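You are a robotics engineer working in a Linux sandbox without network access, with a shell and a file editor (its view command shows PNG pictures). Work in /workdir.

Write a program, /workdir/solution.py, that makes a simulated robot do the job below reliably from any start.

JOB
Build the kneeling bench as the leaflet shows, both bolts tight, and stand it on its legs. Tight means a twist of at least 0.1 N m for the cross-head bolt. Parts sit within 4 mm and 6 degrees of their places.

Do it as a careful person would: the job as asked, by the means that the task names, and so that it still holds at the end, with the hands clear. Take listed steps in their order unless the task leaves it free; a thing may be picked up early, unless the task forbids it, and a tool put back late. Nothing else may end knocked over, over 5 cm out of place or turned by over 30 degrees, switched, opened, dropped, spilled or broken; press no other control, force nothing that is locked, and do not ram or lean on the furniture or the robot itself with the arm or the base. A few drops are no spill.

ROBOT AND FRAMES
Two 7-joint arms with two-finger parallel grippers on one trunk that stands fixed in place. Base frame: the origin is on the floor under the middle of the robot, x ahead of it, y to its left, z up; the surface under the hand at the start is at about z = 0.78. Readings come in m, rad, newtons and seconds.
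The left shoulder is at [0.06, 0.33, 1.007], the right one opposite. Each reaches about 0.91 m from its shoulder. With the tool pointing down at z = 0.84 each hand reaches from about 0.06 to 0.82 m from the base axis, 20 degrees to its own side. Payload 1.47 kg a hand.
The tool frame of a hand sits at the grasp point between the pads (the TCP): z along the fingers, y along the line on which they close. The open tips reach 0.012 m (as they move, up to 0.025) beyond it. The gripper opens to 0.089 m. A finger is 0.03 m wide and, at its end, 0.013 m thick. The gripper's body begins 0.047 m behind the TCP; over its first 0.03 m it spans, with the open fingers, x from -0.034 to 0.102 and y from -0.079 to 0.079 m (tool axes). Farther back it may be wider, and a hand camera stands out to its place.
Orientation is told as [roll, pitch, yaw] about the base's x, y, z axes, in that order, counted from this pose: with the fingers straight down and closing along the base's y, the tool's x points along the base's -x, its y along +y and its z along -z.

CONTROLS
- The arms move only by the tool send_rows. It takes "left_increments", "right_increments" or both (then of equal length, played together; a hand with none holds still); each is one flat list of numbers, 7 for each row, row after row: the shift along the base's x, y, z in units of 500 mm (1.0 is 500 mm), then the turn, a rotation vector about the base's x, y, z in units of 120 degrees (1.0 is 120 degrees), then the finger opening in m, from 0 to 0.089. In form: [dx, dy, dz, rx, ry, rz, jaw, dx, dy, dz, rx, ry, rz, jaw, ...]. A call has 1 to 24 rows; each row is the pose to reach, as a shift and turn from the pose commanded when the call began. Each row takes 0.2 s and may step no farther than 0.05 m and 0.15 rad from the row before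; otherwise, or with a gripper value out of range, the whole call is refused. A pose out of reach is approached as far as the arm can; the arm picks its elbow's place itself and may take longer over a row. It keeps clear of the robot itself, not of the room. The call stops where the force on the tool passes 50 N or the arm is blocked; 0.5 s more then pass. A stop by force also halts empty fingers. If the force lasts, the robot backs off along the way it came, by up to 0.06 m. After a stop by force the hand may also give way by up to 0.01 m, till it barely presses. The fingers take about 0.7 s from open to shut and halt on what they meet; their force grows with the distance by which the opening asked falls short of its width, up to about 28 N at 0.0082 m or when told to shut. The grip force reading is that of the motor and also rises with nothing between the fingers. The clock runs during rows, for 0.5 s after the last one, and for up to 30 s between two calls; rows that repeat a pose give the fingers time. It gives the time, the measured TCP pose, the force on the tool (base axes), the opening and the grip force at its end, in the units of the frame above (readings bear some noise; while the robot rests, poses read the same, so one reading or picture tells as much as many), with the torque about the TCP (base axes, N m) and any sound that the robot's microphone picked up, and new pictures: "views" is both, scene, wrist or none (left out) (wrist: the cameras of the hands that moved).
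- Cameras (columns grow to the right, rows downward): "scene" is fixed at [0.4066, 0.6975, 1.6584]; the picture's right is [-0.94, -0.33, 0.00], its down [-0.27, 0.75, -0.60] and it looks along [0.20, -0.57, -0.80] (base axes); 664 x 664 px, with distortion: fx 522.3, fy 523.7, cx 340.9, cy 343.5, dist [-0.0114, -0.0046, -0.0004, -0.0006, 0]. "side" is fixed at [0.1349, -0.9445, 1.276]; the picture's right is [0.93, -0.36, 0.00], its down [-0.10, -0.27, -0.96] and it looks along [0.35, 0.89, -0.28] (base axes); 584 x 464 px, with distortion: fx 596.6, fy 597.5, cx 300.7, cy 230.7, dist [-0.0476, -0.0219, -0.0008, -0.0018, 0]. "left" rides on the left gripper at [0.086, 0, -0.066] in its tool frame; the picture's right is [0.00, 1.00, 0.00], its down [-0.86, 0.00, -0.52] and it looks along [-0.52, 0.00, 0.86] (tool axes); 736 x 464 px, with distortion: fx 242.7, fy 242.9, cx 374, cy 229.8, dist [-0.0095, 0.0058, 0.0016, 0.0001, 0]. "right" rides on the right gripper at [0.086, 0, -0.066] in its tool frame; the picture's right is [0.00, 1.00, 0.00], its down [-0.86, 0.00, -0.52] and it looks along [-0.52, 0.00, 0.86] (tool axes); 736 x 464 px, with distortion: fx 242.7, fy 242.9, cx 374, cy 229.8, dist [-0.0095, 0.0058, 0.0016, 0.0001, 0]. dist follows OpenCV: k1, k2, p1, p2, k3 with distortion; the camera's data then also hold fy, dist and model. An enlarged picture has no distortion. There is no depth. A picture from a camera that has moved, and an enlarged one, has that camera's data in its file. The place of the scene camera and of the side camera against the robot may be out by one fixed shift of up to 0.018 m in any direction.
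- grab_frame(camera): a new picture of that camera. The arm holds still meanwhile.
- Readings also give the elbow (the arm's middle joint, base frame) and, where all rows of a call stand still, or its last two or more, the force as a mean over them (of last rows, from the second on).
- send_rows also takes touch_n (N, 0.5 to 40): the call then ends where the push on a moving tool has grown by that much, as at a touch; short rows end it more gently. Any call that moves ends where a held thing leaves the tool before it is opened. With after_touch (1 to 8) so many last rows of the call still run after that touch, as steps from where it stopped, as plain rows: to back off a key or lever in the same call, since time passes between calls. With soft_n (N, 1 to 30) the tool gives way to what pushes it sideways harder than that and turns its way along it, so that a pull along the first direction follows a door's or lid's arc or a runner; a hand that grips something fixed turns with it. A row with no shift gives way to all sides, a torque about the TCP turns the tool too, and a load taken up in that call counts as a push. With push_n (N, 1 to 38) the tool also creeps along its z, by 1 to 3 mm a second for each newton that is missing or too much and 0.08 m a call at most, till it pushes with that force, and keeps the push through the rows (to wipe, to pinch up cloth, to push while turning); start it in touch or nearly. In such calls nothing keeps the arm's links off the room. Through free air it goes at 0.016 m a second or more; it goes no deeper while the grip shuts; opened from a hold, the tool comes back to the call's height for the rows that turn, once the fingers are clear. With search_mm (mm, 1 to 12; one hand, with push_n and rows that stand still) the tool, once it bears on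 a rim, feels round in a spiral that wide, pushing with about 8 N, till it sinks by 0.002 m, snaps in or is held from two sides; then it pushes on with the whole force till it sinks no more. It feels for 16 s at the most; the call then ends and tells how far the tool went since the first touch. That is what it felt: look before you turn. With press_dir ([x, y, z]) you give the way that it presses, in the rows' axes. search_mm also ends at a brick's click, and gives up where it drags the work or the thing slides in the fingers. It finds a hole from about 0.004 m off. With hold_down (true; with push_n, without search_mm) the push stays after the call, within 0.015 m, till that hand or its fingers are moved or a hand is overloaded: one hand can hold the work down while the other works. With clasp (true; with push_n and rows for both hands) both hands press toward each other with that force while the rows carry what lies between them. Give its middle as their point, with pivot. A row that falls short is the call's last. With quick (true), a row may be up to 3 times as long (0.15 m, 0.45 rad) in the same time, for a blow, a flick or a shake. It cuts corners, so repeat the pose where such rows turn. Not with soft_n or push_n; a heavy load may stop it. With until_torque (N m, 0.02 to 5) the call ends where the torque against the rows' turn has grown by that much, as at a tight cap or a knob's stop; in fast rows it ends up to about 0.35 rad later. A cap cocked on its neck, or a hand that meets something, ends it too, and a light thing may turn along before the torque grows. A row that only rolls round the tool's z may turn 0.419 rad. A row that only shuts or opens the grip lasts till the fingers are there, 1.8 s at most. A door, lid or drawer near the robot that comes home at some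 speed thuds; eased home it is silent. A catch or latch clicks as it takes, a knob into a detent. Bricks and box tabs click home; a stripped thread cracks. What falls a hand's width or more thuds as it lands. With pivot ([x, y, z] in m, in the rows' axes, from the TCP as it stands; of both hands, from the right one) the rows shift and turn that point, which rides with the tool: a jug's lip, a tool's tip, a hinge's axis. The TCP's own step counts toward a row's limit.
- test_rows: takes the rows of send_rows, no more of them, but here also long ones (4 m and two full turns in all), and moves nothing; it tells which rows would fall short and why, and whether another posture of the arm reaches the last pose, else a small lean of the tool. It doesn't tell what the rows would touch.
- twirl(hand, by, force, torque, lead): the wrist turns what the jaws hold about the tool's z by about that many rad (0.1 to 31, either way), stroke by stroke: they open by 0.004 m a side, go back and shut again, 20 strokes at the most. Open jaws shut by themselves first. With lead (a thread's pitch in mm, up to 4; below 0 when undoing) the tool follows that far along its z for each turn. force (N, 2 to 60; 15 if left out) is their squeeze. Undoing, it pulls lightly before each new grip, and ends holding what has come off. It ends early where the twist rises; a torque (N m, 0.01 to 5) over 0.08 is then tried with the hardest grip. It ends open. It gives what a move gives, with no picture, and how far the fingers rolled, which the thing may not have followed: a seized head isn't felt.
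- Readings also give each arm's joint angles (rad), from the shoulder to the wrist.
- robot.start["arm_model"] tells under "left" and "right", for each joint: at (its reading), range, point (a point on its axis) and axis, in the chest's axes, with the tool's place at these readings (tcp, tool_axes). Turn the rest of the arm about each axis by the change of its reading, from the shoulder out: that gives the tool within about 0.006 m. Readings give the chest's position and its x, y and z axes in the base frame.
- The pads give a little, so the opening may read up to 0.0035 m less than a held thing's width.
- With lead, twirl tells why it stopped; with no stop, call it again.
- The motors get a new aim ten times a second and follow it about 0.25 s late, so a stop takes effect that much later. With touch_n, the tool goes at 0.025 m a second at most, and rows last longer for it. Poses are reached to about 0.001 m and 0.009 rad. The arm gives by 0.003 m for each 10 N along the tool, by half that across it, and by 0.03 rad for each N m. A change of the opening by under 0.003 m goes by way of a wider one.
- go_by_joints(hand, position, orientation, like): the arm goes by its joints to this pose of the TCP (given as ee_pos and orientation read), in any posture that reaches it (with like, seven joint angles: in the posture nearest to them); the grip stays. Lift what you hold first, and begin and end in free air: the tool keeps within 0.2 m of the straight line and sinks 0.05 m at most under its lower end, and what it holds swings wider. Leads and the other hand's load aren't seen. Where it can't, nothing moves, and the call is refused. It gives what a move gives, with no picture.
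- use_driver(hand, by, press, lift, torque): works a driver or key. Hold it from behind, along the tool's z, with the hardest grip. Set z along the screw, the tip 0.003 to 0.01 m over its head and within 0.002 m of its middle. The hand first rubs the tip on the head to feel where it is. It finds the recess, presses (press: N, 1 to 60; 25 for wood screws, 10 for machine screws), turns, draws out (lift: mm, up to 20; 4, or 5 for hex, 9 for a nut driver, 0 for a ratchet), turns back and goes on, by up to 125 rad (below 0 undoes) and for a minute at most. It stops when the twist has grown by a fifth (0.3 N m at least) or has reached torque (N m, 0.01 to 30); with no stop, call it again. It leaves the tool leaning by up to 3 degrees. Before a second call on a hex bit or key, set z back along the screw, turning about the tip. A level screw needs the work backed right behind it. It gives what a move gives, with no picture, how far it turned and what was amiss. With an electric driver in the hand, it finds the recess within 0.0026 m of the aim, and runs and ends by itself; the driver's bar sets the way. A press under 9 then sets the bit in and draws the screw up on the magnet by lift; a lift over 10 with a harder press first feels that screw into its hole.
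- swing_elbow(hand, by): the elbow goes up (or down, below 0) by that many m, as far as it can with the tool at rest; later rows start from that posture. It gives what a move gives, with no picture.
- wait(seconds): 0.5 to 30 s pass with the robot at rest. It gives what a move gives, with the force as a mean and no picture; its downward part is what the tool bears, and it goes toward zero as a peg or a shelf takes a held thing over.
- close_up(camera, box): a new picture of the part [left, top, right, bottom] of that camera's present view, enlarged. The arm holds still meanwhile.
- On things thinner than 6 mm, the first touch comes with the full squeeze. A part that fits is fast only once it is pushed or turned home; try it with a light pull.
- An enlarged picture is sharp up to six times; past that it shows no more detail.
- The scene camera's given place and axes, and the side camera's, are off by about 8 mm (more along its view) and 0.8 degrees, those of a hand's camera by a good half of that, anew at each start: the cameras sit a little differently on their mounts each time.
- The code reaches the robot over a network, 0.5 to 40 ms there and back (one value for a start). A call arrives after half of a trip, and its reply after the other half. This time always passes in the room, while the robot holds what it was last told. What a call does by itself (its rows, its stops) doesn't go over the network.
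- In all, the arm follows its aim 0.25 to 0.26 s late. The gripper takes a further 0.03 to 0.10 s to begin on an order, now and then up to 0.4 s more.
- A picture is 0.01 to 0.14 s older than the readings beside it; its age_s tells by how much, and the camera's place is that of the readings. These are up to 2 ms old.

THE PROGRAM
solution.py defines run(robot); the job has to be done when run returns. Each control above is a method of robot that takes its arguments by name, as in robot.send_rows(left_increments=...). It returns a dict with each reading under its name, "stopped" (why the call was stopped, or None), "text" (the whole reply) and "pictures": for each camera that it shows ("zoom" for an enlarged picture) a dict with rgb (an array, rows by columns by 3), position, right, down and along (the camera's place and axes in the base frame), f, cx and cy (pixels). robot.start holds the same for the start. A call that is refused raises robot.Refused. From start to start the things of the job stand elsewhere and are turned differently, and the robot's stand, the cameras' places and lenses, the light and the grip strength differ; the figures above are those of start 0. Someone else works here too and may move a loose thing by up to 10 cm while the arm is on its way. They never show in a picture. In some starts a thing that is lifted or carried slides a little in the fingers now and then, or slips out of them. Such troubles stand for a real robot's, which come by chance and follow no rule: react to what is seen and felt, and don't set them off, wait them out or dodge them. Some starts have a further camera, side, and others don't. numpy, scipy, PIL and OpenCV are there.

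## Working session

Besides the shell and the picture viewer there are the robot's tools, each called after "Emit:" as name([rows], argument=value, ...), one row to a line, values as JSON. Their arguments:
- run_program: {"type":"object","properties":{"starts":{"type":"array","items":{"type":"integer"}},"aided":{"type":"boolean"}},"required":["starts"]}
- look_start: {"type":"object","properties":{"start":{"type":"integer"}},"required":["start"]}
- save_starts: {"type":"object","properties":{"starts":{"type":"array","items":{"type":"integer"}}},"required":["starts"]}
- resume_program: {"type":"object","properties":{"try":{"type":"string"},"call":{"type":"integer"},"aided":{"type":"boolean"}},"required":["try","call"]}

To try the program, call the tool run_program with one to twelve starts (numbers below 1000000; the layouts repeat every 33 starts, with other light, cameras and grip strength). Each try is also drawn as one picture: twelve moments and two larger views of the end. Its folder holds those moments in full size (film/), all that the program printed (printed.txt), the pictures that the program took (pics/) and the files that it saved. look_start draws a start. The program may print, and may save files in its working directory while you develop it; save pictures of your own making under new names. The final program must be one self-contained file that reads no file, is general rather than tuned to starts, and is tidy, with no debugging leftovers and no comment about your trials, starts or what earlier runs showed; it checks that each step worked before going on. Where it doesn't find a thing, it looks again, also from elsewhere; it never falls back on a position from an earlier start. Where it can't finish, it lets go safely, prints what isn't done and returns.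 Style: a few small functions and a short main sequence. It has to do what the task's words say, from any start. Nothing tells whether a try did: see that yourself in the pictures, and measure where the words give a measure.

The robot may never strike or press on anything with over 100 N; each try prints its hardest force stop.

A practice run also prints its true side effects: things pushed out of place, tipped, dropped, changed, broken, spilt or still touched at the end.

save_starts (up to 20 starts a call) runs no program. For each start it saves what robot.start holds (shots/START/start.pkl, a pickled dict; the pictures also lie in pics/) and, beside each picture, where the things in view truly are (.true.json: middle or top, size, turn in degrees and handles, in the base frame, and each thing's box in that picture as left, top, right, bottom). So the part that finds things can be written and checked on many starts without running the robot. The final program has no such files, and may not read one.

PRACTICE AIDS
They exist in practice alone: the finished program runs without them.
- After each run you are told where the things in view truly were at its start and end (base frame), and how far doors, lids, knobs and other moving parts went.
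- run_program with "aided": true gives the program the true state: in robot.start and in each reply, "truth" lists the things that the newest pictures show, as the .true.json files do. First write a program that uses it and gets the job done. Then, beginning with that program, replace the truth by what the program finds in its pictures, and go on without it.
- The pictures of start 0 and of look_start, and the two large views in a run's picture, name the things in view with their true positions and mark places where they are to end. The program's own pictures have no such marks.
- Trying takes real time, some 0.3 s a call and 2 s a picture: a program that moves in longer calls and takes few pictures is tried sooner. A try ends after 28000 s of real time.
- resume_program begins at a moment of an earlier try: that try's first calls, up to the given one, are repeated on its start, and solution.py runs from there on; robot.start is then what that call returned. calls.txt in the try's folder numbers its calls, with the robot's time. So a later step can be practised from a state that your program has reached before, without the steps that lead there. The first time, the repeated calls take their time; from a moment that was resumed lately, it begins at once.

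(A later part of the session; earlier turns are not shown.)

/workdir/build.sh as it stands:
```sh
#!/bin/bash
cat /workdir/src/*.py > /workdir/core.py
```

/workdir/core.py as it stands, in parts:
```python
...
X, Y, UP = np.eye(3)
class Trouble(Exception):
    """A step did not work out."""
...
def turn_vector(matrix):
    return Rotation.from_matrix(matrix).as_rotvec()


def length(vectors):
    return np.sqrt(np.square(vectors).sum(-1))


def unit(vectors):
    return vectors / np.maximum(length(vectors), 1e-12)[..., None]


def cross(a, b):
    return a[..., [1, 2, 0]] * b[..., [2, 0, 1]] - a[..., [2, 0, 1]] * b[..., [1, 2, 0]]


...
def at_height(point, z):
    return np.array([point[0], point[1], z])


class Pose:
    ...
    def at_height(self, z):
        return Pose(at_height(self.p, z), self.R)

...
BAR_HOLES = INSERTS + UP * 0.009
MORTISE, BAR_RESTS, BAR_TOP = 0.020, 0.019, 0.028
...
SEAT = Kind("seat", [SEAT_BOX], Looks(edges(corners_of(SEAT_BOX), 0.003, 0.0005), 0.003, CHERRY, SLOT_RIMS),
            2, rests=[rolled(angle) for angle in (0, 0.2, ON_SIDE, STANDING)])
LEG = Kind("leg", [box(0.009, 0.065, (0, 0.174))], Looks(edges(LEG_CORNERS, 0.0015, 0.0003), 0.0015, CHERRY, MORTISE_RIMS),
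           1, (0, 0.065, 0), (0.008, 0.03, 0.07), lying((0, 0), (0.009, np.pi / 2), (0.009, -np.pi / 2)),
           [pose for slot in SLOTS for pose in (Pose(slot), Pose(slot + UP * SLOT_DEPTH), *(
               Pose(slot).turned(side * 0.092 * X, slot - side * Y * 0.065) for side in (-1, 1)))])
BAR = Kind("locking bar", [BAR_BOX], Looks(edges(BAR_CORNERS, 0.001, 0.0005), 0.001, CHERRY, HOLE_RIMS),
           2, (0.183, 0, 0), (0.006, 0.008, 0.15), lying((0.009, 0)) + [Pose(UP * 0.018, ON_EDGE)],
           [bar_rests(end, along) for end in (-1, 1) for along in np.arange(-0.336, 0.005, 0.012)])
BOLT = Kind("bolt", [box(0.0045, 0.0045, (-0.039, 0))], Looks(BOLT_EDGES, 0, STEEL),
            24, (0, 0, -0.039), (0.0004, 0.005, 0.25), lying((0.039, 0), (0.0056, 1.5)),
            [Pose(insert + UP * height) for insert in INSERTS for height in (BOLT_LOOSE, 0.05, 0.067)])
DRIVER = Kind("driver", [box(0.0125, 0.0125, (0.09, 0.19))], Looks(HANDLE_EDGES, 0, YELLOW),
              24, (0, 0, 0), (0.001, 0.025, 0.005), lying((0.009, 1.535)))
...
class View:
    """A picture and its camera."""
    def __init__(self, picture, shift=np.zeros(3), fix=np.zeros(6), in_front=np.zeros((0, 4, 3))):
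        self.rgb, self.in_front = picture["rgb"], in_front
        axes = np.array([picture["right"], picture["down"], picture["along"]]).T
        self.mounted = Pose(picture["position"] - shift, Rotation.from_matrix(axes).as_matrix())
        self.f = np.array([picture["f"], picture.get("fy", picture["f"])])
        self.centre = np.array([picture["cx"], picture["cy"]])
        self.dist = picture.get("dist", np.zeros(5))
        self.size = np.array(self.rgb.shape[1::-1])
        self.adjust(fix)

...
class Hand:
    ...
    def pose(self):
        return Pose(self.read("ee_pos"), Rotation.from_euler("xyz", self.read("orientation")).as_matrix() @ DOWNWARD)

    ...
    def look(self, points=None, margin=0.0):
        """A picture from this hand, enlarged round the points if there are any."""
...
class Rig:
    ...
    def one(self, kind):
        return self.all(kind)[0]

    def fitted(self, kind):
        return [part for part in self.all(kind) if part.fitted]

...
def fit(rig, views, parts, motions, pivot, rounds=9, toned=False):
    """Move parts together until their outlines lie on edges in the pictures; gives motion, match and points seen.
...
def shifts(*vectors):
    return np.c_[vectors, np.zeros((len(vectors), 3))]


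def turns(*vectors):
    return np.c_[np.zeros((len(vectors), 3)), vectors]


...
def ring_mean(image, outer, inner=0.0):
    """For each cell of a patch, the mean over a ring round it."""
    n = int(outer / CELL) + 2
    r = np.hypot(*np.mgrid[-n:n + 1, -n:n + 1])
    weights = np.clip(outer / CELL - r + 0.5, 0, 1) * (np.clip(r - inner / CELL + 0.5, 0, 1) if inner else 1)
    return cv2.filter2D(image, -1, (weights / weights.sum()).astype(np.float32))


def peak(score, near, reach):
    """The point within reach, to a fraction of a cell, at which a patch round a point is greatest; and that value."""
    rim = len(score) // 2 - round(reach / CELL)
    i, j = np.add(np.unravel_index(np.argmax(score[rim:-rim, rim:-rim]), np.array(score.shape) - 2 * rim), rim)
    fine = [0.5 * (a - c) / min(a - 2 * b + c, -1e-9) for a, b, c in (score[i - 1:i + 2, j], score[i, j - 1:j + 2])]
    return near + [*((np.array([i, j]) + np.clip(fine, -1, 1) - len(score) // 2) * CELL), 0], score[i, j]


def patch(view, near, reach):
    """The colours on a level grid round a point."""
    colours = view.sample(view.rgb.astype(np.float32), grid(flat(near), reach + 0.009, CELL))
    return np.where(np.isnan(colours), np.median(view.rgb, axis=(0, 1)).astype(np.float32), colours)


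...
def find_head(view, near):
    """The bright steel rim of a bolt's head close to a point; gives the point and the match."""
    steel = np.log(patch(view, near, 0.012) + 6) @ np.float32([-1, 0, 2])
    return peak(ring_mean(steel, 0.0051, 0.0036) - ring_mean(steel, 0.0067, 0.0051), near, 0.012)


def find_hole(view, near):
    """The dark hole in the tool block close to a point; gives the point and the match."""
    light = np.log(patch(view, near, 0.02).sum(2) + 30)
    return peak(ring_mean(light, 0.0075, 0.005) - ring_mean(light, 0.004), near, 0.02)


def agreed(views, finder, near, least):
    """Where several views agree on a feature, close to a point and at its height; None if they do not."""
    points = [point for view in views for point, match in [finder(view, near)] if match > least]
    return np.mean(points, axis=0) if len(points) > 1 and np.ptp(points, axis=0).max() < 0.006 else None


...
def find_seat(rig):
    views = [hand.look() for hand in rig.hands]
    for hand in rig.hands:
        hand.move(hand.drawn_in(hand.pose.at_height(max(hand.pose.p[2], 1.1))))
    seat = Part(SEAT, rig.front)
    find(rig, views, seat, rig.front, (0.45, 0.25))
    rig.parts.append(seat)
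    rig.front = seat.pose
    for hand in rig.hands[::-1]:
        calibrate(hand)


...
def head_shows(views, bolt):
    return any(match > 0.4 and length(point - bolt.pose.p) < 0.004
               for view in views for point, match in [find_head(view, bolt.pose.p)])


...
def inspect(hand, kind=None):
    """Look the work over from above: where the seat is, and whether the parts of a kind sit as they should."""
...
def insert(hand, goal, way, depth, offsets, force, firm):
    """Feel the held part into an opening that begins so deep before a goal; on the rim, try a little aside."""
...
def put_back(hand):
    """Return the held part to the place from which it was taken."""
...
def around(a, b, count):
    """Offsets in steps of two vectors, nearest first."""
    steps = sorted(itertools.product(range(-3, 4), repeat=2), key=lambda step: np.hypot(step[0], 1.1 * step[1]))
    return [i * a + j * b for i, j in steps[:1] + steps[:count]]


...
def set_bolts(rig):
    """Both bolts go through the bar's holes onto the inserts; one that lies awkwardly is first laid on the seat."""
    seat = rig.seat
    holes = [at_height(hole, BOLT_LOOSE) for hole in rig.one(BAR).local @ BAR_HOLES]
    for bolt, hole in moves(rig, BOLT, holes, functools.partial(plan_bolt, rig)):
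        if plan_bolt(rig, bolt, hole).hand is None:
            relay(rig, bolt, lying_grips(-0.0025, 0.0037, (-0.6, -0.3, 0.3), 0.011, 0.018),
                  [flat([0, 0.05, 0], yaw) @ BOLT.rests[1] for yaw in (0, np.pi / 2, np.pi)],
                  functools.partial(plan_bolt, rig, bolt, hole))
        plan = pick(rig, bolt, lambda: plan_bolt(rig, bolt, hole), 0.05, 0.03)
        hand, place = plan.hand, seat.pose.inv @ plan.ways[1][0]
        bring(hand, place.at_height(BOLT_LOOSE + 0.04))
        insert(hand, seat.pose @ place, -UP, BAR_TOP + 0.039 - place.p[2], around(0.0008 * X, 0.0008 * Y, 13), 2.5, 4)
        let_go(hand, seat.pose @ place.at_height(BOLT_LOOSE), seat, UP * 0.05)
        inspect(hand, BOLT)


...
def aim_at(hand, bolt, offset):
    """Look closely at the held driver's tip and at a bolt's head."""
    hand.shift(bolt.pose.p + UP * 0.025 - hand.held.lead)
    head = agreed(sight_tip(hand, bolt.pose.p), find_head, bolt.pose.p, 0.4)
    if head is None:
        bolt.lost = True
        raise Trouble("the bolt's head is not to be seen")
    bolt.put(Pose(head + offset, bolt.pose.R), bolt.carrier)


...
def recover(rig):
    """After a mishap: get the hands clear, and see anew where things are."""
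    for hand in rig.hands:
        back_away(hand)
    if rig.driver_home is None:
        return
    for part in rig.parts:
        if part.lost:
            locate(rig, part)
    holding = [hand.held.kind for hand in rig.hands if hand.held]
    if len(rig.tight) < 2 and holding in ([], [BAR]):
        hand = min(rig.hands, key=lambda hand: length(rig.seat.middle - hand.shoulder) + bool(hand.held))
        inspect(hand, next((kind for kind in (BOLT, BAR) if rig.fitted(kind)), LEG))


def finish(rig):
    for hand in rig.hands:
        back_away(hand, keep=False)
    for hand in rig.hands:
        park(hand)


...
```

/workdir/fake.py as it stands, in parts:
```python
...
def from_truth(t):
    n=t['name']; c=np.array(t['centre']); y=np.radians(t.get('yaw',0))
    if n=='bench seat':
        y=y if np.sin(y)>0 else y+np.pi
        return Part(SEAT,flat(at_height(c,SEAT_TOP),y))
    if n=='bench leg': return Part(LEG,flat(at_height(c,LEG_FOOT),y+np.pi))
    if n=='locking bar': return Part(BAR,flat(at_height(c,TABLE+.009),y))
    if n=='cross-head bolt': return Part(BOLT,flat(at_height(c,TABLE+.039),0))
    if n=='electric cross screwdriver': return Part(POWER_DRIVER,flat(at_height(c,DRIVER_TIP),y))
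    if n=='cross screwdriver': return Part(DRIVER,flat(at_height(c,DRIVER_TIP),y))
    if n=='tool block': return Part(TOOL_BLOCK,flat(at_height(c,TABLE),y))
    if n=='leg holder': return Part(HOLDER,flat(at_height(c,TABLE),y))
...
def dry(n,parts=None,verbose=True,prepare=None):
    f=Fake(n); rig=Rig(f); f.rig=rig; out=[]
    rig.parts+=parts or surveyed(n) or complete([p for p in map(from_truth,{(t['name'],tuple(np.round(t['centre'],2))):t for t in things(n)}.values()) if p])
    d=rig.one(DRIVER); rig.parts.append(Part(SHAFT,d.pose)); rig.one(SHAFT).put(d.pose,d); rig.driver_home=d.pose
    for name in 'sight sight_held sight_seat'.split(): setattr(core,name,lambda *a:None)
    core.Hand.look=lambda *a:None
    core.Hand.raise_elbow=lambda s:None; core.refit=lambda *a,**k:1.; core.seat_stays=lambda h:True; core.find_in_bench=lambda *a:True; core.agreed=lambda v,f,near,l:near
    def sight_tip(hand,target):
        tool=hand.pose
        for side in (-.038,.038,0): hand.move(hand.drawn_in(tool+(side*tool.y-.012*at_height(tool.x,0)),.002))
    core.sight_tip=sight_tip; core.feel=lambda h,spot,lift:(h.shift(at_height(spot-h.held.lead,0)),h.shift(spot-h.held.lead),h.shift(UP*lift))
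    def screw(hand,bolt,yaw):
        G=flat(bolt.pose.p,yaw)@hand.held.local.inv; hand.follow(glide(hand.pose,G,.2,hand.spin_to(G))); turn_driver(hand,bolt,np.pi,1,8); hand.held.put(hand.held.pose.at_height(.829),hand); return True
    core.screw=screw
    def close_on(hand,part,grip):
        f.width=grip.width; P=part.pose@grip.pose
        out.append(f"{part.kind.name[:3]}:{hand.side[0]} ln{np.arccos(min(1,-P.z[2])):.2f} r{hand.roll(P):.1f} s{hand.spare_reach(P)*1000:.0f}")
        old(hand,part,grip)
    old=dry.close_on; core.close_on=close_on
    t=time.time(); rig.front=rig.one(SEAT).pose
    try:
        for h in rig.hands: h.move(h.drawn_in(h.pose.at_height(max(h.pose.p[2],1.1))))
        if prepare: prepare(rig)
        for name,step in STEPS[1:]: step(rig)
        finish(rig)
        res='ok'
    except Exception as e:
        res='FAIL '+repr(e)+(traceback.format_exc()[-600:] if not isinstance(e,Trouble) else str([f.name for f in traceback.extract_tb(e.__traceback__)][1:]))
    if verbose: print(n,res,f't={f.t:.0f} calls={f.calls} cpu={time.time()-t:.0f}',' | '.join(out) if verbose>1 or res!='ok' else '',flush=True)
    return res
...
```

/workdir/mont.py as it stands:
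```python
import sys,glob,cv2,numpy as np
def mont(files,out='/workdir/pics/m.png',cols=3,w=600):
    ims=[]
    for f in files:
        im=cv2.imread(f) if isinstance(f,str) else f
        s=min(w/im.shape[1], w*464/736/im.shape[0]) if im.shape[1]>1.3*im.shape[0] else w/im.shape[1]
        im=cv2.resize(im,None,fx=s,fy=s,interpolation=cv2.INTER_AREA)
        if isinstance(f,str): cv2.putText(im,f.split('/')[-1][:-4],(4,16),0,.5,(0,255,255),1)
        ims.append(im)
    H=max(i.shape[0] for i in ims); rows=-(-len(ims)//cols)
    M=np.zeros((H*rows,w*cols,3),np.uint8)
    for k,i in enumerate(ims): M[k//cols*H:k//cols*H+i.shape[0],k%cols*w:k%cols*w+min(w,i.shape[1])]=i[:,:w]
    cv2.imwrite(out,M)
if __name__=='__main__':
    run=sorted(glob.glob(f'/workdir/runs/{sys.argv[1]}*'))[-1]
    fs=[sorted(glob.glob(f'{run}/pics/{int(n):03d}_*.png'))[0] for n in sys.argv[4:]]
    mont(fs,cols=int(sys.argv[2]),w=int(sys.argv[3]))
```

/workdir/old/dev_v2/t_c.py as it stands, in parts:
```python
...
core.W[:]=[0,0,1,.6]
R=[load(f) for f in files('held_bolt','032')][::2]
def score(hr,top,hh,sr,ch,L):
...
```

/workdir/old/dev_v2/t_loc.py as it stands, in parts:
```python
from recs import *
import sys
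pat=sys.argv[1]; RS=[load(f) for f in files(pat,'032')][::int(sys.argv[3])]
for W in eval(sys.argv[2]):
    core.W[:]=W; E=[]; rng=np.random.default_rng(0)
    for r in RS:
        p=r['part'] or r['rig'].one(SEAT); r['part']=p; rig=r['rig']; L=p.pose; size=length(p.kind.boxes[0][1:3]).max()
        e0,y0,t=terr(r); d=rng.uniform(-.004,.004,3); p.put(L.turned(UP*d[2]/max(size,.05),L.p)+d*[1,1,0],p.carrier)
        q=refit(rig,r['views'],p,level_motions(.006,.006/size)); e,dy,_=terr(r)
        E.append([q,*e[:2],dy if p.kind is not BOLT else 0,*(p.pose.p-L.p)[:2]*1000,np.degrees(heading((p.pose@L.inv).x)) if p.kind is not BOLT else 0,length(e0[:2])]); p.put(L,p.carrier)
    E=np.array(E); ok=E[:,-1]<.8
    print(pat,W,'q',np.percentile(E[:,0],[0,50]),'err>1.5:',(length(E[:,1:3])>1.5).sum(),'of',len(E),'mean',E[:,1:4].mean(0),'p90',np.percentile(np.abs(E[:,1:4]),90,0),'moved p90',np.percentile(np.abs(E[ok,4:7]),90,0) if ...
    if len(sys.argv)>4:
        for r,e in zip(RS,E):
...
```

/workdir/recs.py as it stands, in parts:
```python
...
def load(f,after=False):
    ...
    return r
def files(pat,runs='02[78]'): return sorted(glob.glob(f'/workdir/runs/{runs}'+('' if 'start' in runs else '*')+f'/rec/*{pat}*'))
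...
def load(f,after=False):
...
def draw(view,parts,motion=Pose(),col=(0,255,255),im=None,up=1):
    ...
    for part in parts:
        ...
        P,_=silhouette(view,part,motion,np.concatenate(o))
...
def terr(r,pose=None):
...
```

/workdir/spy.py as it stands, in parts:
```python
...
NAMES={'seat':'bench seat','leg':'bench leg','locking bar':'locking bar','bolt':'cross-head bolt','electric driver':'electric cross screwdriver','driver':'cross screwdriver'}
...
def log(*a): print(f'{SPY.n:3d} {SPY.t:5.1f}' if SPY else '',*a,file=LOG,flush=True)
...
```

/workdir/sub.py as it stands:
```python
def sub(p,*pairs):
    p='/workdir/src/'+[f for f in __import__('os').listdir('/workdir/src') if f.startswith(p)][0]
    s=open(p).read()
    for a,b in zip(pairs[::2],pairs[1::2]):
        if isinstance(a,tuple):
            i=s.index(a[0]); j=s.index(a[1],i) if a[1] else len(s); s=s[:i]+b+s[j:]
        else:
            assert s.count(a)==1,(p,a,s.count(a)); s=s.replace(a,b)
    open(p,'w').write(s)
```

View /workdir/pics/m.png

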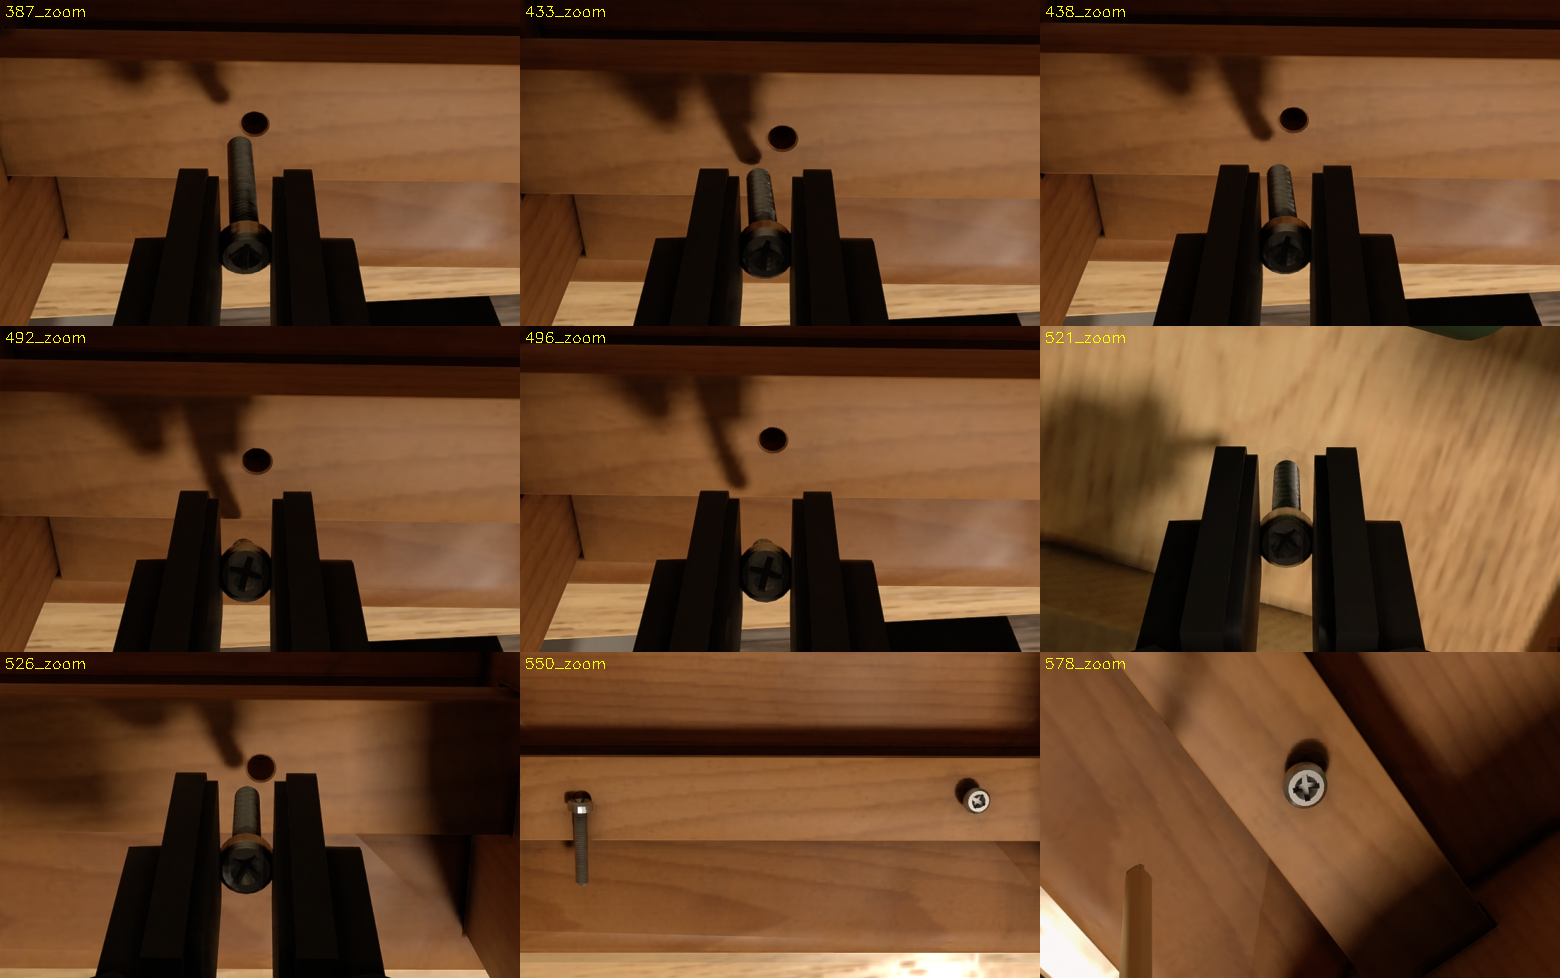

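```bash
cd /workdir; export OMP_NUM_THREADS=1; cat > t_x.py <<'E'
from recs import *
import json
def view(n):
    f=glob.glob(f'/workdir/runs/049_start169/pics/{n:03d}_*.png')[0]; d=json.load(open(f[:-3]+'json')); d['rgb']=cv2.imread(f)[...,::-1].copy()
    for k in('position','right','down','along'): d[k]=np.array(d[k])
    return View(d)
v=view(550)
def at(v,px,z):
    d=v.camera.R@np.r_[(np.array(px)-v.centre)/v.f,1]; return v.camera.p+d*(z-v.camera.p[2])/d[2]
for px in ((582-520,805-652),(978-520,800-652)):
    p=at(v,np.array(px)*736/520,.8375)
    for n in (549,550): q,m=find_head(view(n),p); print(n,(q-p)*1000,m)
# askew on recordings, and the hole in the last view
for f in files('held_bolt','04[78]')+files('held_bolt','050'):
    r=load(f); h=r['hand']; b=r['part']; rig=r['rig']; V=r['views']
    try: e0,_,t=terr(r)
    except ValueError: continue
    side=h.pose.y; motions=np.r_[turns(cross(side,b.pose.z)*.1),shifts(side*.001)]
    m,q,_=fit(rig,V,[b],motions,b.pose.p); a=turn_vector(m.R)@unit(cross(side,b.pose.z))
    line=f"{f.split('/')[-3][4:]} {f.split('/')[-1][:3]} tip {a*39:+.1f} q {q:.2f} true side {-e0@side:+.1f} tilt {t['tilt']} lean {np.arccos(min(1,-h.pose.z[2])):.2f}"
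    holes=rig.one(BAR).pose@BAR_HOLES; hole=holes[np.argmin(length(holes-b.lead))]
    if length(hole-b.lead)<.02:
        light=np.log(patch(V[1],hole,.005).sum(2)+30); p,s=peak(ring_mean(light,.0055,.0038)-ring_mean(light,.003),hole,.005)
        T=[t for t in r['truth'] if t['name']=='locking bar']
        if T:
            y=np.radians(T[0]['yaw']); H=np.array(T[0]['centre'])+np.outer([-.085,.085],[np.cos(y),np.sin(y),0]); H=H[np.argmin(length(H-hole))]
            line+=f" belief {((hole-H)*1000)[:2].round(1)} seen {((p-H)*1000)[:2].round(1)} {s:.2f}"
        print(line)
    elif abs(a)>.02: print(line)
E
python t_x.py
```

```text
549 [-2.76  2.88  0.  ] 0.5462642
550 [-1.83  2.8   0.  ] 0.47315478
549 [-1.44  1.04  0.  ] 1.0768259
550 [-0.11  0.49  0.  ] 1.3721118
start106 036 tip +1.0 q 0.70 true side +0.4 tilt 2 lean 0.31
start106 038 tip +0.8 q 0.69 true side +0.4 tilt 1 lean 0.30 belief [-0.3  0.7] seen [-0.1  0.6] 1.13
start106 050 tip -0.3 q 0.72 true side +0.5 tilt 1 lean 0.30 belief [ 0.8 -0.5] seen [ 0.5 -0.4] 1.15
start108 035 tip -0.2 q 0.71 true side -0.5 tilt 0 lean 0.00 belief [0.9 0.4] seen [ 1.3 -0.1] 1.82
start108 041 tip +1.2 q 0.70 true side +0.5 tilt 1 lean 0.45 belief [ 1.1 -2.1] seen [-0.6  0.3] 0.88
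start85 030 tip -0.5 q 0.72 true side +0.4 tilt 1 lean 0.00 belief [0.8 0.4] seen [ 0.5 -0.2] 2.08
start85 036 tip -0.5 q 0.74 true side +0.1 tilt 0 lean 0.00 belief [0.1 0.5] seen [0.2 0.1] 1.77
start106 028 tip +0.9 q 0.73 true side +0.7 tilt 2 lean 0.30
start108 032 tip +0.5 q 0.67 true side -0.5 tilt 1 lean 0.00 belief [-0.5  0.1] seen [-0.3  0.2] 1.89
start108 036 tip -1.4 q 0.74 true side -0.3 tilt 2 lean 0.16
start108 038 tip -1.3 q 0.77 true side -0.1 tilt 2 lean 0.15 belief [-0.6  0.5] seen [-0.2  0.1] 1.86
start133 032 tip -0.5 q 0.60 true side -0.4 tilt 1 lean 0.01 belief [-0.2  1.2] seen [-0.5 -0.2] 1.10
start133 038 tip +0.8 q 0.67 true side +0.6 tilt 2 lean 0.15 belief [-2.1 -1.1] seen [-1.4 -0.3] 1.24
start137 032 tip +0.3 q 0.73 true side +0.4 tilt 0 lean 0.00 belief [0.3 1.1] seen [0.4 0.5] 1.69
start137 036 tip +2.0 q 0.64 true side +0.5 tilt 2 lean 0.45
start137 038 tip +1.8 q 0.72 true side +0.7 tilt 3 lean 0.45 belief [ 0.1 -0.4] seen [0.9 0.3] 0.60
start141 030 tip +1.2 q 0.69 true side +0.4 tilt 2 lean 0.00
start141 032 tip +1.0 q 0.72 true side +0.2 tilt 2 lean 0.00 belief [-0.5  0.2] seen [-0.3 -0.4] 1.67
start141 038 tip -0.1 q 0.76 true side +0.3 tilt 0 lean 0.30 belief [0.8 0.2] seen [ 1.2 -0.7] 1.34
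start143 032 tip +0.4 q 0.72 true side +0.3 tilt 1 lean 0.00 belief [ 0.6 -0.6] seen [ 0.3 -0.4] 1.56
start143 038 tip -0.5 q 0.74 true side +0.2 tilt 1 lean 0.00 belief [-0.6 -0.1] seen [ 0.1 -0.3] 1.86
start146 032 tip +0.7 q 0.75 true side -0.4 tilt 1 lean 0.01 belief [ 0.2 -0.2] seen [ 0.2 -0.3] 2.09
start146 036 tip +1.2 q 0.67 true side +0.3 tilt 1 lean 0.45
start146 038 tip +1.2 q 0.75 true side +0.9 tilt 2 lean 0.46 belief [0.1 0.2] seen [ 0.1 -0.3] 0.66
start3 037 tip -1.2 q 0.54 true side +0.1 tilt 85 lean 0.50
start3 039 tip -0.4 q 0.58 true side -0.8 tilt 1 lean 1.00 belief [-0.5  0.1] seen [-0.8  0. ] 0.71
start3 045 tip +0.2 q 0.74 true side +0.3 tilt 0 lean 0.15 belief [ 0.7 -0.6] seen [ 0.9 -0.1] 1.65
start85 030 tip -0.1 q 0.72 true side +0.5 tilt 1 lean 0.00 belief [1.1 0.4] seen [ 0.9 -0.3] 2.12
start85 034 tip +0.8 q 0.65 true side +0.3 tilt 1 lean 0.00
start85 036 tip -0.1 q 0.64 true side +0.6 tilt 1 lean 0.00 belief [-0.8  0.2] seen [-0.6  0.6] 1.63
start169 040 tip -2.0 q 0.64 true side -0.7 tilt 2 lean 0.00
start169 042 tip -1.8 q 0.64 true side -0.7 tilt 1 lean 0.00 belief [-0.2  0.7] seen [-1.4  0.6] 1.73
start169 048 tip -0.1 q 0.67 true side +0.6 tilt 0 lean 0.31 belief [-0.7 -0.1] seen [-0.6  1.1] 1.36
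start173 034 tip -0.7 q 0.55 true side +0.7 tilt 0 lean 0.01 belief [-0.5  0. ] seen [-0.3 -0.1] 1.77
start173 040 tip +0.1 q 0.68 true side -0.4 tilt 0 lean 0.01 belief [ 0.7 -1.4] seen [0.6 0.2] 1.61
start182 032 tip +0.9 q 0.75 true side +0.3 tilt 1 lean 0.01
start182 034 tip +0.0 q 0.70 true side +0.5 tilt 0 lean 0.01 belief [-1.2  0.6] seen [-0.2  0.2] 0.47
start182 040 tip -0.5 q 0.60 true side -0.5 tilt 1 lean 0.00 belief [0.4 0.6] seen [-0.5  0.2] 1.71
```

```bash
cd /workdir; cat > e2.py <<'E'
from sub import sub
sub('f',
'return any(match > 0.4 and','return any(match > 0.7 and',
('def find_hole','def agreed'),'''def find_hole(view, near, radius=0.004, reach=0.02):
    """A dark hole in wood close to a point; gives the point and the match."""
    light = np.log(patch(view, near, reach).sum(2) + 30)
    return peak(ring_mean(light, radius + 0.0035, radius + 0.001) - ring_mean(light, radius), near, reach)


''')
sub('g',
'''        for hand in rig.hands:
            if hand.held and hand.held.kind is not kind:
                put_back(hand)
''','',
'''        bolt.lost = True
        raise Trouble("the bolt's head''','''        raise Trouble("the bolt's head''',
'''        insert(hand, seat.pose @ place, -UP, BAR_TOP + 0.039 - place.p[2], around(0.0008 * X, 0.0008 * Y, 13), 2.5, 4)
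''','''        mouth = seat.pose @ at_height(place.p, BAR_TOP)
        seen, match = find_hole(hand.look(mouth, 0.03), mouth, 0.003, 0.005)
        goal = seat.pose @ place + (seen - mouth) * (match > 0.8)
        insert(hand, goal, -UP, BAR_TOP + 0.039 - place.p[2], around(0.0008 * X, 0.0008 * Y, 13), 2.5, 4)
''')
sub('h',
('    holding = [','def finish'),'''    if len(rig.tight) == 2:
        return
    for hand in rig.hands:
        if hand.held and hand.held.kind in (BAR, DRIVER):
            with contextlib.suppress(Trouble):
                put_back(hand)
    if not any(hand.held for hand in rig.hands):
        hand = min(rig.hands, key=lambda hand: length(rig.seat.middle - hand.shoulder))
        inspect(hand, next((kind for kind in (BOLT, BAR) if rig.fitted(kind)), LEG))


''')
E
python e2.py && ./build.sh; sed -i 's/core.agreed=lambda v,f,near,l:near/core.agreed=lambda v,f,near,l:near; core.find_hole=lambda v,near,*a:(near,0)/' fake.py; export OMP_NUM_THREADS=1; (python t_loc.py h0 > t0.txt 2>&1 &  python t_loc.py h1 > t1.txt 2>&1; wait); cat t0.txt t1.txt | sort -k2 -n | cut -c1-170
```

```text
Still running in the background as job /tmp/bash_jobs.1000/3bac016ffb58 (pid 9428).
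```

```bash
cd /workdir; cat t0.txt t1.txt | sort -k2 -n | cut -c1-170; cat runs/049_start165/printed.txt; grep -n -i "stop" runs/049_start165/calls.txt | tail -5; tail -60 runs/049_start165/calls.txt | cut -c1-150
```

```text
ok  0 start3/007_bolt [1. 2. 0.] tilt 86/85 yaw 69/0.0 z 0.784 looks 2 16s 
ok  1 start3/008_bolt [0. 0. 0.] tilt 86/85 yaw -166/105.0 z 0.784 looks 2 17s 
ok  2 start3/009_leg [ 0. -0.  0.] tilt 0/0 yaw 179/-1.0 z 0.867 looks 2 27s 
ok  3 start33/007_bolt [1. 0. 0.] tilt 86/85 yaw -129/-38.0 z 0.804 looks 2 10s 
ok  4 start33/008_bolt [ 1. -0.  1.] tilt 0/0 yaw -16/-41.0 z 0.799 looks 2 18s 
ok  5 start40/001_bolt [0. 0. 1.] tilt 0/0 yaw 105/175.0 z 0.819 looks 2 9s 
ok  6 start40/002_bolt [0. 1. 1.] tilt 0/0 yaw -25/172.0 z 0.819 looks 4 25s 
ok  7 start40/003_leg [ 0.  0. -2.] tilt 0/0 yaw 83/-97.0 z 0.897 looks 2 19s 
ok  8 start6/001_bolt [-0.  1.  0.] tilt 86/85 yaw -161/107.0 z 0.804 looks 2 7s 
ok  9 start6/002_bolt [-0. -0.  1.] tilt 0/0 yaw -33/8.0 z 0.819 looks 2 10s 
ok  10 start6/003_leg [ 1. -0.  0.] tilt 0/0 yaw -90/-89.0 z 0.887 looks 2 18s 
ok  11 start68/001_bolt [3. 1. 0.] tilt 86/85 yaw -91/-4.0 z 0.804 looks 2 8s 
ok  12 start68/002_bolt [3. 2. 0.] tilt 86/85 yaw 109/26.0 z 0.804 looks 2 8s 
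ok  13 start68/003_bar [-0.  1.  0.] tilt 0/0 yaw -55/-55.0 z 0.809 looks 2 13s 
ok  14 start71/007_bolt [0. 0. 1.] tilt 0/0 yaw -97/81.0 z 0.799 looks 2 11s 
ok  15 start71/008_bar [-1.  0.  0.] tilt 0/0 yaw 31/31.0 z 0.789 looks 2 12s 
ok  16 start106/020_locate_bar [0. 0. 0.] tilt 0/0 yaw 0/0.0 z 0.809 looks 2 16s 
ok  17 start106/042_locate_bolt [1. 0. 1.] tilt 0/0 yaw -18/165.0 z 0.799 looks 2 11s 
ok  18 start108/015_locate_bar [ 1. -0.  0.] tilt 0/0 yaw -51/129.0 z 0.789 looks 2 13s 
BAD 19 start108/070_locate_driver [-4. -0.  0.] tilt 88/88 yaw 79/-8.0 z 0.792 looks 2 11s 
ok  20 start68/017_locate_bar [0. 1. 0.] tilt 0/0 yaw -1/-1.0 z 0.789 looks 2 14s 
ok  21 start68/046_locate_bolt [0. 0. 0.] tilt 0/0 yaw 89/-18.0 z 0.818 looks 2 0s 
ok  22 start71/063_locate_seat [-1.  1. -1.] tilt 12/12 yaw 87/-93.0 z 0.807 looks 2 64s 
ok  23 start71/064_locate_seat [-1.  0. -1.] tilt 11/12 yaw 87/-93.0 z 0.807 looks 2 54s 
ok  24 start71/065_locate_seat [-1.  1. -1.] tilt 11/12 yaw 87/-93.0 z 0.807 looks 2 51s 
ok  25 start83/042_locate_bolt [0. 0. 0.] tilt 0/0 yaw 92/-70.0 z 0.818 looks 2 0s 
ok  26 start38/018_locate_bar [0. 0. 0.] tilt 0/0 yaw 39/39.0 z 0.789 looks 2 14s 
BAD 27 start38/045_locate_driver [ 2. -1. -0.] tilt 0/1 yaw 6/43.0 z 0.939 looks 7 5s NOT SEEN
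ok  28 start106/029_locate_bolt [1. 2. 0.] tilt 86/85 yaw 103/-162.0 z 0.784 looks 2 13s 
BAD 29 start106/032_locate_bolt [-164. -103.   36.] tilt 0/85 yaw 31/-162.0 z 0.784 looks 2 10s 
BAD 30 start12/030_locate_leg [221.  12.   6.] tilt 0/0 yaw 76/-97.0 z 0.875 looks 7 157s NOT SEEN
BAD 31 start12/032_locate_leg [  -1. -174.  -50.] tilt 91/0 yaw -11/-97.0 z 0.875 looks 2 22s 
BAD 33 start12/039_locate_leg [216.  14.   6.] tilt 0/0 yaw 76/-97.0 z 0.875 looks 7 166s NOT SEEN
BAD 35 start13/003_locate_leg [206.  30.  72.] tilt 0/90 yaw 70/160.0 z 0.809 looks 7 132s NOT SEEN
BAD 37 start13/007_locate_leg [77. 38. 40.] tilt 3/90 yaw 1/160.0 z 0.809 looks 2 18s 
Trouble with setting the legs: the leg met something early
Trouble with standing the bench up: the right arm stopped: stopped in row 4 (right hand): the force on the tool passed its limit at 53 N (the readings are from after the stop); the commanded pose is now the measured one
The bench is built, its bolts are tight and it stands on its legs.
663 946.3 s test_rows
664 947.6 s swing_elbow
665 948.8 s send_rows
666 954.1 s send_rows
667 955.4 s send_rows
668 955.4 s grab_frame
669 955.4 s close_up
670 956.7 s send_rows
671 957.4 s send_rows
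672 961.5 s send_rows
673 962.2 s send_rows
674 962.9 s send_rows
675 964.8 s send_rows
676 965.5 s send_rows
677 967.0 s send_rows
678 972.3 s send_rows
679 973.8 s send_rows
680 974.8 s send_rows
681 976.9 s send_rows
682 980.2 s send_rows
683 982.7 s send_rows
684 985.4 s send_rows
685 988.1 s send_rows
686 990.9 s send_rows
687 993.4 s send_rows
688 996.1 s send_rows
689 996.1 s grab_frame
690 996.1 s close_up
691 997.6 s send_rows
692 997.6 s grab_frame
693 997.6 s close_up
694 1029.5 s send_rows
695 1033.3 s send_rows
696 1034.4 s test_rows
697 1036.0 s swing_elbow
698 1036.8 s send_rows
699 1042.1 s send_rows
700 1043.3 s send_rows
701 1043.3 s grab_frame
702 1043.4 s close_up
703 1047.8 s send_rows
704 1048.5 s send_rows
705 1049.2 s send_rows
706 1050.3 s send_rows
707 1051.1 s send_rows
708 1051.9 s send_rows
709 1057.3 s send_rows
710 1058.7 s send_rows
711 1060.2 s send_rows
712 1061.2 s send_rows
713 1066.3 s send_rows
714 1068.5 s send_rows
715 1070.7 s send_rows
716 1073.0 s send_rows
717 1074.3 s send_rows
718 1078.2 s send_rows
719 1078.2 s grab_frame
720 1078.2 s close_up
721 1080.4 s send_rows
722 1083.7 s send_rows
```

```bash
cd /workdir; kill -- -9428 2>/dev/null; pkill -f t_loc.py; cat runs/048_start13/printed.txt | cut -c1-160 | head -20; cat runs/048_start12/printed.txt | cut -c1-160 | head -30; cat > t_x.py <<'E'
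from recs import *
from mont import mont
ims=[]
for pat in ('048_start13/rec/003','048_start12/rec/030','048_start106/rec/032'):
    r=load(glob.glob(f'/workdir/runs/{pat}*')[0]); rig=r['rig']
    print(pat,[(p.kind.name,p.middle.round(3)) for p in rig.parts[1:] if p.kind in (SEAT,LEG,BAR,BOLT)],r['part'].middle)
    print([(t['name'],t['centre'],t.get('yaw'),t.get('tilt')) for t in r['truth'] if t['name'] in spy.NAMES.values()])
    for v in (r['views'][0],r['views'][1],r['views'][3]): ims.append(draw(v,[p for p in rig.parts[1:] if p.kind in (SEAT,LEG,BAR,BOLT)]))
mont(ims,cols=3,w=600)
E
python t_x.py
```

```text
Trouble with setting the legs: forced drop
#3 locate leg moved 21.5 err [30.  57.6 -0.6] yaw 68.1/70.0 tilt 5.3/0 q [0.27, 0.17] max 0.47
#4 sight leg moved 11.1 err [30.  57.6 -0.6] yaw 68.1/70.0 tilt 5.3/0 q [0.3] max 0.3
#5 locate leg moved 133.0 err [89.7 32.7 59.5] yaw -179.3/160.0 tilt 9.5/90 q [0.32, 0.13] max 0.4
#6 sight leg moved 119.4 err [89.7 32.7 59.5] yaw -179.3/160.0 tilt 9.5/90 q [0.37] max 0.37
#7 locate leg moved 116.5 err [-1.2  0.8  0. ] yaw 91.1/160.0 tilt 90.0/90 q [0.28, 0.21] max 0.55
Trouble with setting the legs: no hand can get at the leg
#9 locate leg moved 224.7 err [-0.7  0.8  0.8] yaw 177.7/160.0 tilt 89.9/90 q [0.28, 0.16] max 0.4
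Trouble with setting the legs: no hand can get at the leg
#11 locate leg moved 224.1 err [-1.8  0.8 -0.7] yaw -161.6/160.0 tilt 90.6/90 q [0.29, 0.16] max 0.
Trouble with setting the legs: no hand can get at the leg
#13 locate leg moved 218.0 err [-0.3  0.8  1. ] yaw 158.0/160.0 tilt 89.1/90 q [0.28, 0.16] max 0.5
Trouble with setting the legs: no hand can get at the leg
#15 locate leg moved 222.8 err [-1.8  1.1 -0.7] yaw 177.9/160.0 tilt 89.9/90 q [0.29, 0.16] max 0.5
Trouble with setting the legs: no hand can get at the leg
FAIL Abort() ['print_']
sim 489 real 1348
Trouble with putting the bolts in: forced drop
#29 sight leg moved 9.7 err [216.3  12.6   6. ] yaw 74.9/-97.0 tilt 0.0/0 q [0.46] max 0.46
#30 locate leg moved 230.4 err [  4.6 -17.8 -66. ] yaw -6.7/-97.0 tilt 90.0/0 q [0.3, 0.18] max 0.5
#31 sight leg moved 225.6 err [  4.6 -17.8 -66. ] yaw -6.7/-97.0 tilt 90.0/0 q [0.36] max 0.36
Trouble with setting the legs: no hand can get at the leg
#32 locate leg moved 307.5 err [ 31.4 135.6 -66. ] yaw 83.5/-97.0 tilt 90.0/0 q [0.29, 0.18] max 0.
#33 sight leg moved 301.0 err [ 31.4 135.6 -66. ] yaw 83.5/-97.0 tilt 90.0/0 q [0.38] max 0.38
Trouble with setting the legs: no hand can get at the leg
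#34 sight leg moved 9.9 err [215.7  12.6   6. ] yaw 75.1/-97.0 tilt 0.0/0 q [0.49] max 0.49
#35 sight leg moved 21.2 err [236.1   6.7   6. ] yaw 75.2/-97.0 tilt 0.0/0 q [0.5] max 0.5
#36 locate leg moved 246.7 err [ 13.7 -18.9 -66.1] yaw -46.8/-97.0 tilt 84.5/0 q [0.29, 0.21] max 0
#37 sight leg moved 235.2 err [ 13.7 -18.9 -66.1] yaw -46.8/-97.0 tilt 84.5/0 q [0.41] max 0.41
Trouble with setting the legs: no hand can get at the leg
#38 sight leg moved 10.0 err [215.6  12.6   6. ] yaw 75.1/-97.0 tilt 0.0/0 q [0.5] max 0.5
#39 locate leg moved 238.6 err [ -9.2 -15.5 -66. ] yaw -6.6/-97.0 tilt 90.0/0 q [0.29, 0.18] max 0.
#40 sight leg moved 237.7 err [ -9.2 -15.5 -66. ] yaw -6.6/-97.0 tilt 90.0/0 q [0.36] max 0.36
Trouble with setting the legs: no hand can get at the leg
#41 locate leg moved 305.7 err [ 31.5 137.4 -66. ] yaw 83.6/-97.0 tilt 90.0/0 q [0.3, 0.17] max 0.5
#42 sight leg moved 299.8 err [ 31.5 137.4 -66. ] yaw 83.6/-97.0 tilt 90.0/0 q [0.41] max 0.41
Trouble with setting the legs: no hand can get at the leg
FAIL Abort() ['print_']
sim 499 real 1065
048_start13/rec/003 [('seat', array([0.42, 0.16, 0.79])), ('leg', array([0.69, 0.21, 0.88])), ('leg', array([0.66, 0.14, 0.88])), ('locking bar', array([0.71, 0.47, 0.79])), ('bolt', array([0.65, 0.29, 0.8 ])), ('bolt', array([0.69, 0.3 , 0.8 ]))] [0.69 0.21 0.88]
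[('bench seat', [0.419, 0.155, 0.79], -86.0, 0), ('bench leg', [0.483, 0.182, 0.809], 160.0, 90), ('bench leg', [0.659, 0.133, 0.881], 70.0, 0), ('locking bar', [0.71, 0.465, 0.789], 30.0, 0), ('cross-head bolt', [0.689, 0.3, 0.799], -156.0, 0), ('cross-head bolt', [0.647, 0.294, 0.799], 177.0, 0), ('electric cross screwdriver', [0.393, 0.455, 0.939], 35.0, 0), ('cross screwdriver', [0.46, 0.504, 0.881], 35.0, 1)]
048_start12/rec/030 [('seat', array([0.37, 0.03, 0.79])), ('leg', array([0.61, 0.2 , 0.88])), ('leg', array([0.59, 0.12, 0.88])), ('locking bar', array([0.6 , 0.29, 0.79])), ('bolt', array([ 0.6 , -0.08,  0.8 ])), ('bolt', array([ 0.68, -0.04,  0.8 ]))] [0.61 0.2  0.88]
[('bench seat', [0.373, 0.026, 0.79], -97.0, 0), ('bench leg', [0.392, 0.186, 0.875], -97.0, 0), ('bench leg', [0.354, -0.132, 0.875], -97.0, 0), ('locking bar', [0.372, 0.027, 0.819], 83.0, 0), ('cross-head bolt', [0.536, 0.029, 0.799], 153.0, 0), ('cross-head bolt', [0.599, -0.083, 0.799], -172.0, 0), ('electric cross screwdriver', [0.377, 0.381, 0.939], 19.0, 0), ('cross screwdriver', [0.455, 0.409, 0.881], 19.0, 1)]
048_start106/rec/032 [('seat', array([0.45, 0.09, 0.79])), ('leg', array([0.45, 0.25, 0.88])), ('leg', array([ 0.45, -0.07,  0.88])), ('locking bar', array([0.45, 0.1 , 0.82])), ('bolt', array([ 0.38, -0.03,  0.82])), ('bolt', array([0.78, 0.09, 0.8 ]))] [ 0.38 -0.03  0.82]
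[('bench seat', [0.446, 0.094, 0.79], -91.0, 0), ('bench leg', [0.448, 0.254, 0.875], -91.0, 0), ('bench leg', [0.444, -0.066, 0.875], -91.0, 0), ('locking bar', [0.446, 0.094, 0.819], 89.0, 0), ('cross-head bolt', [0.583, 0.06, 0.784], -162.0, 85), ('cross-head bolt', [0.78, 0.09, 0.799], 158.0, 0), ('electric cross screwdriver', [0.543, 0.472, 0.939], 32.0, 2), ('cross screwdriver', [0.626, 0.492, 0.881], 15.0, 1)]
```

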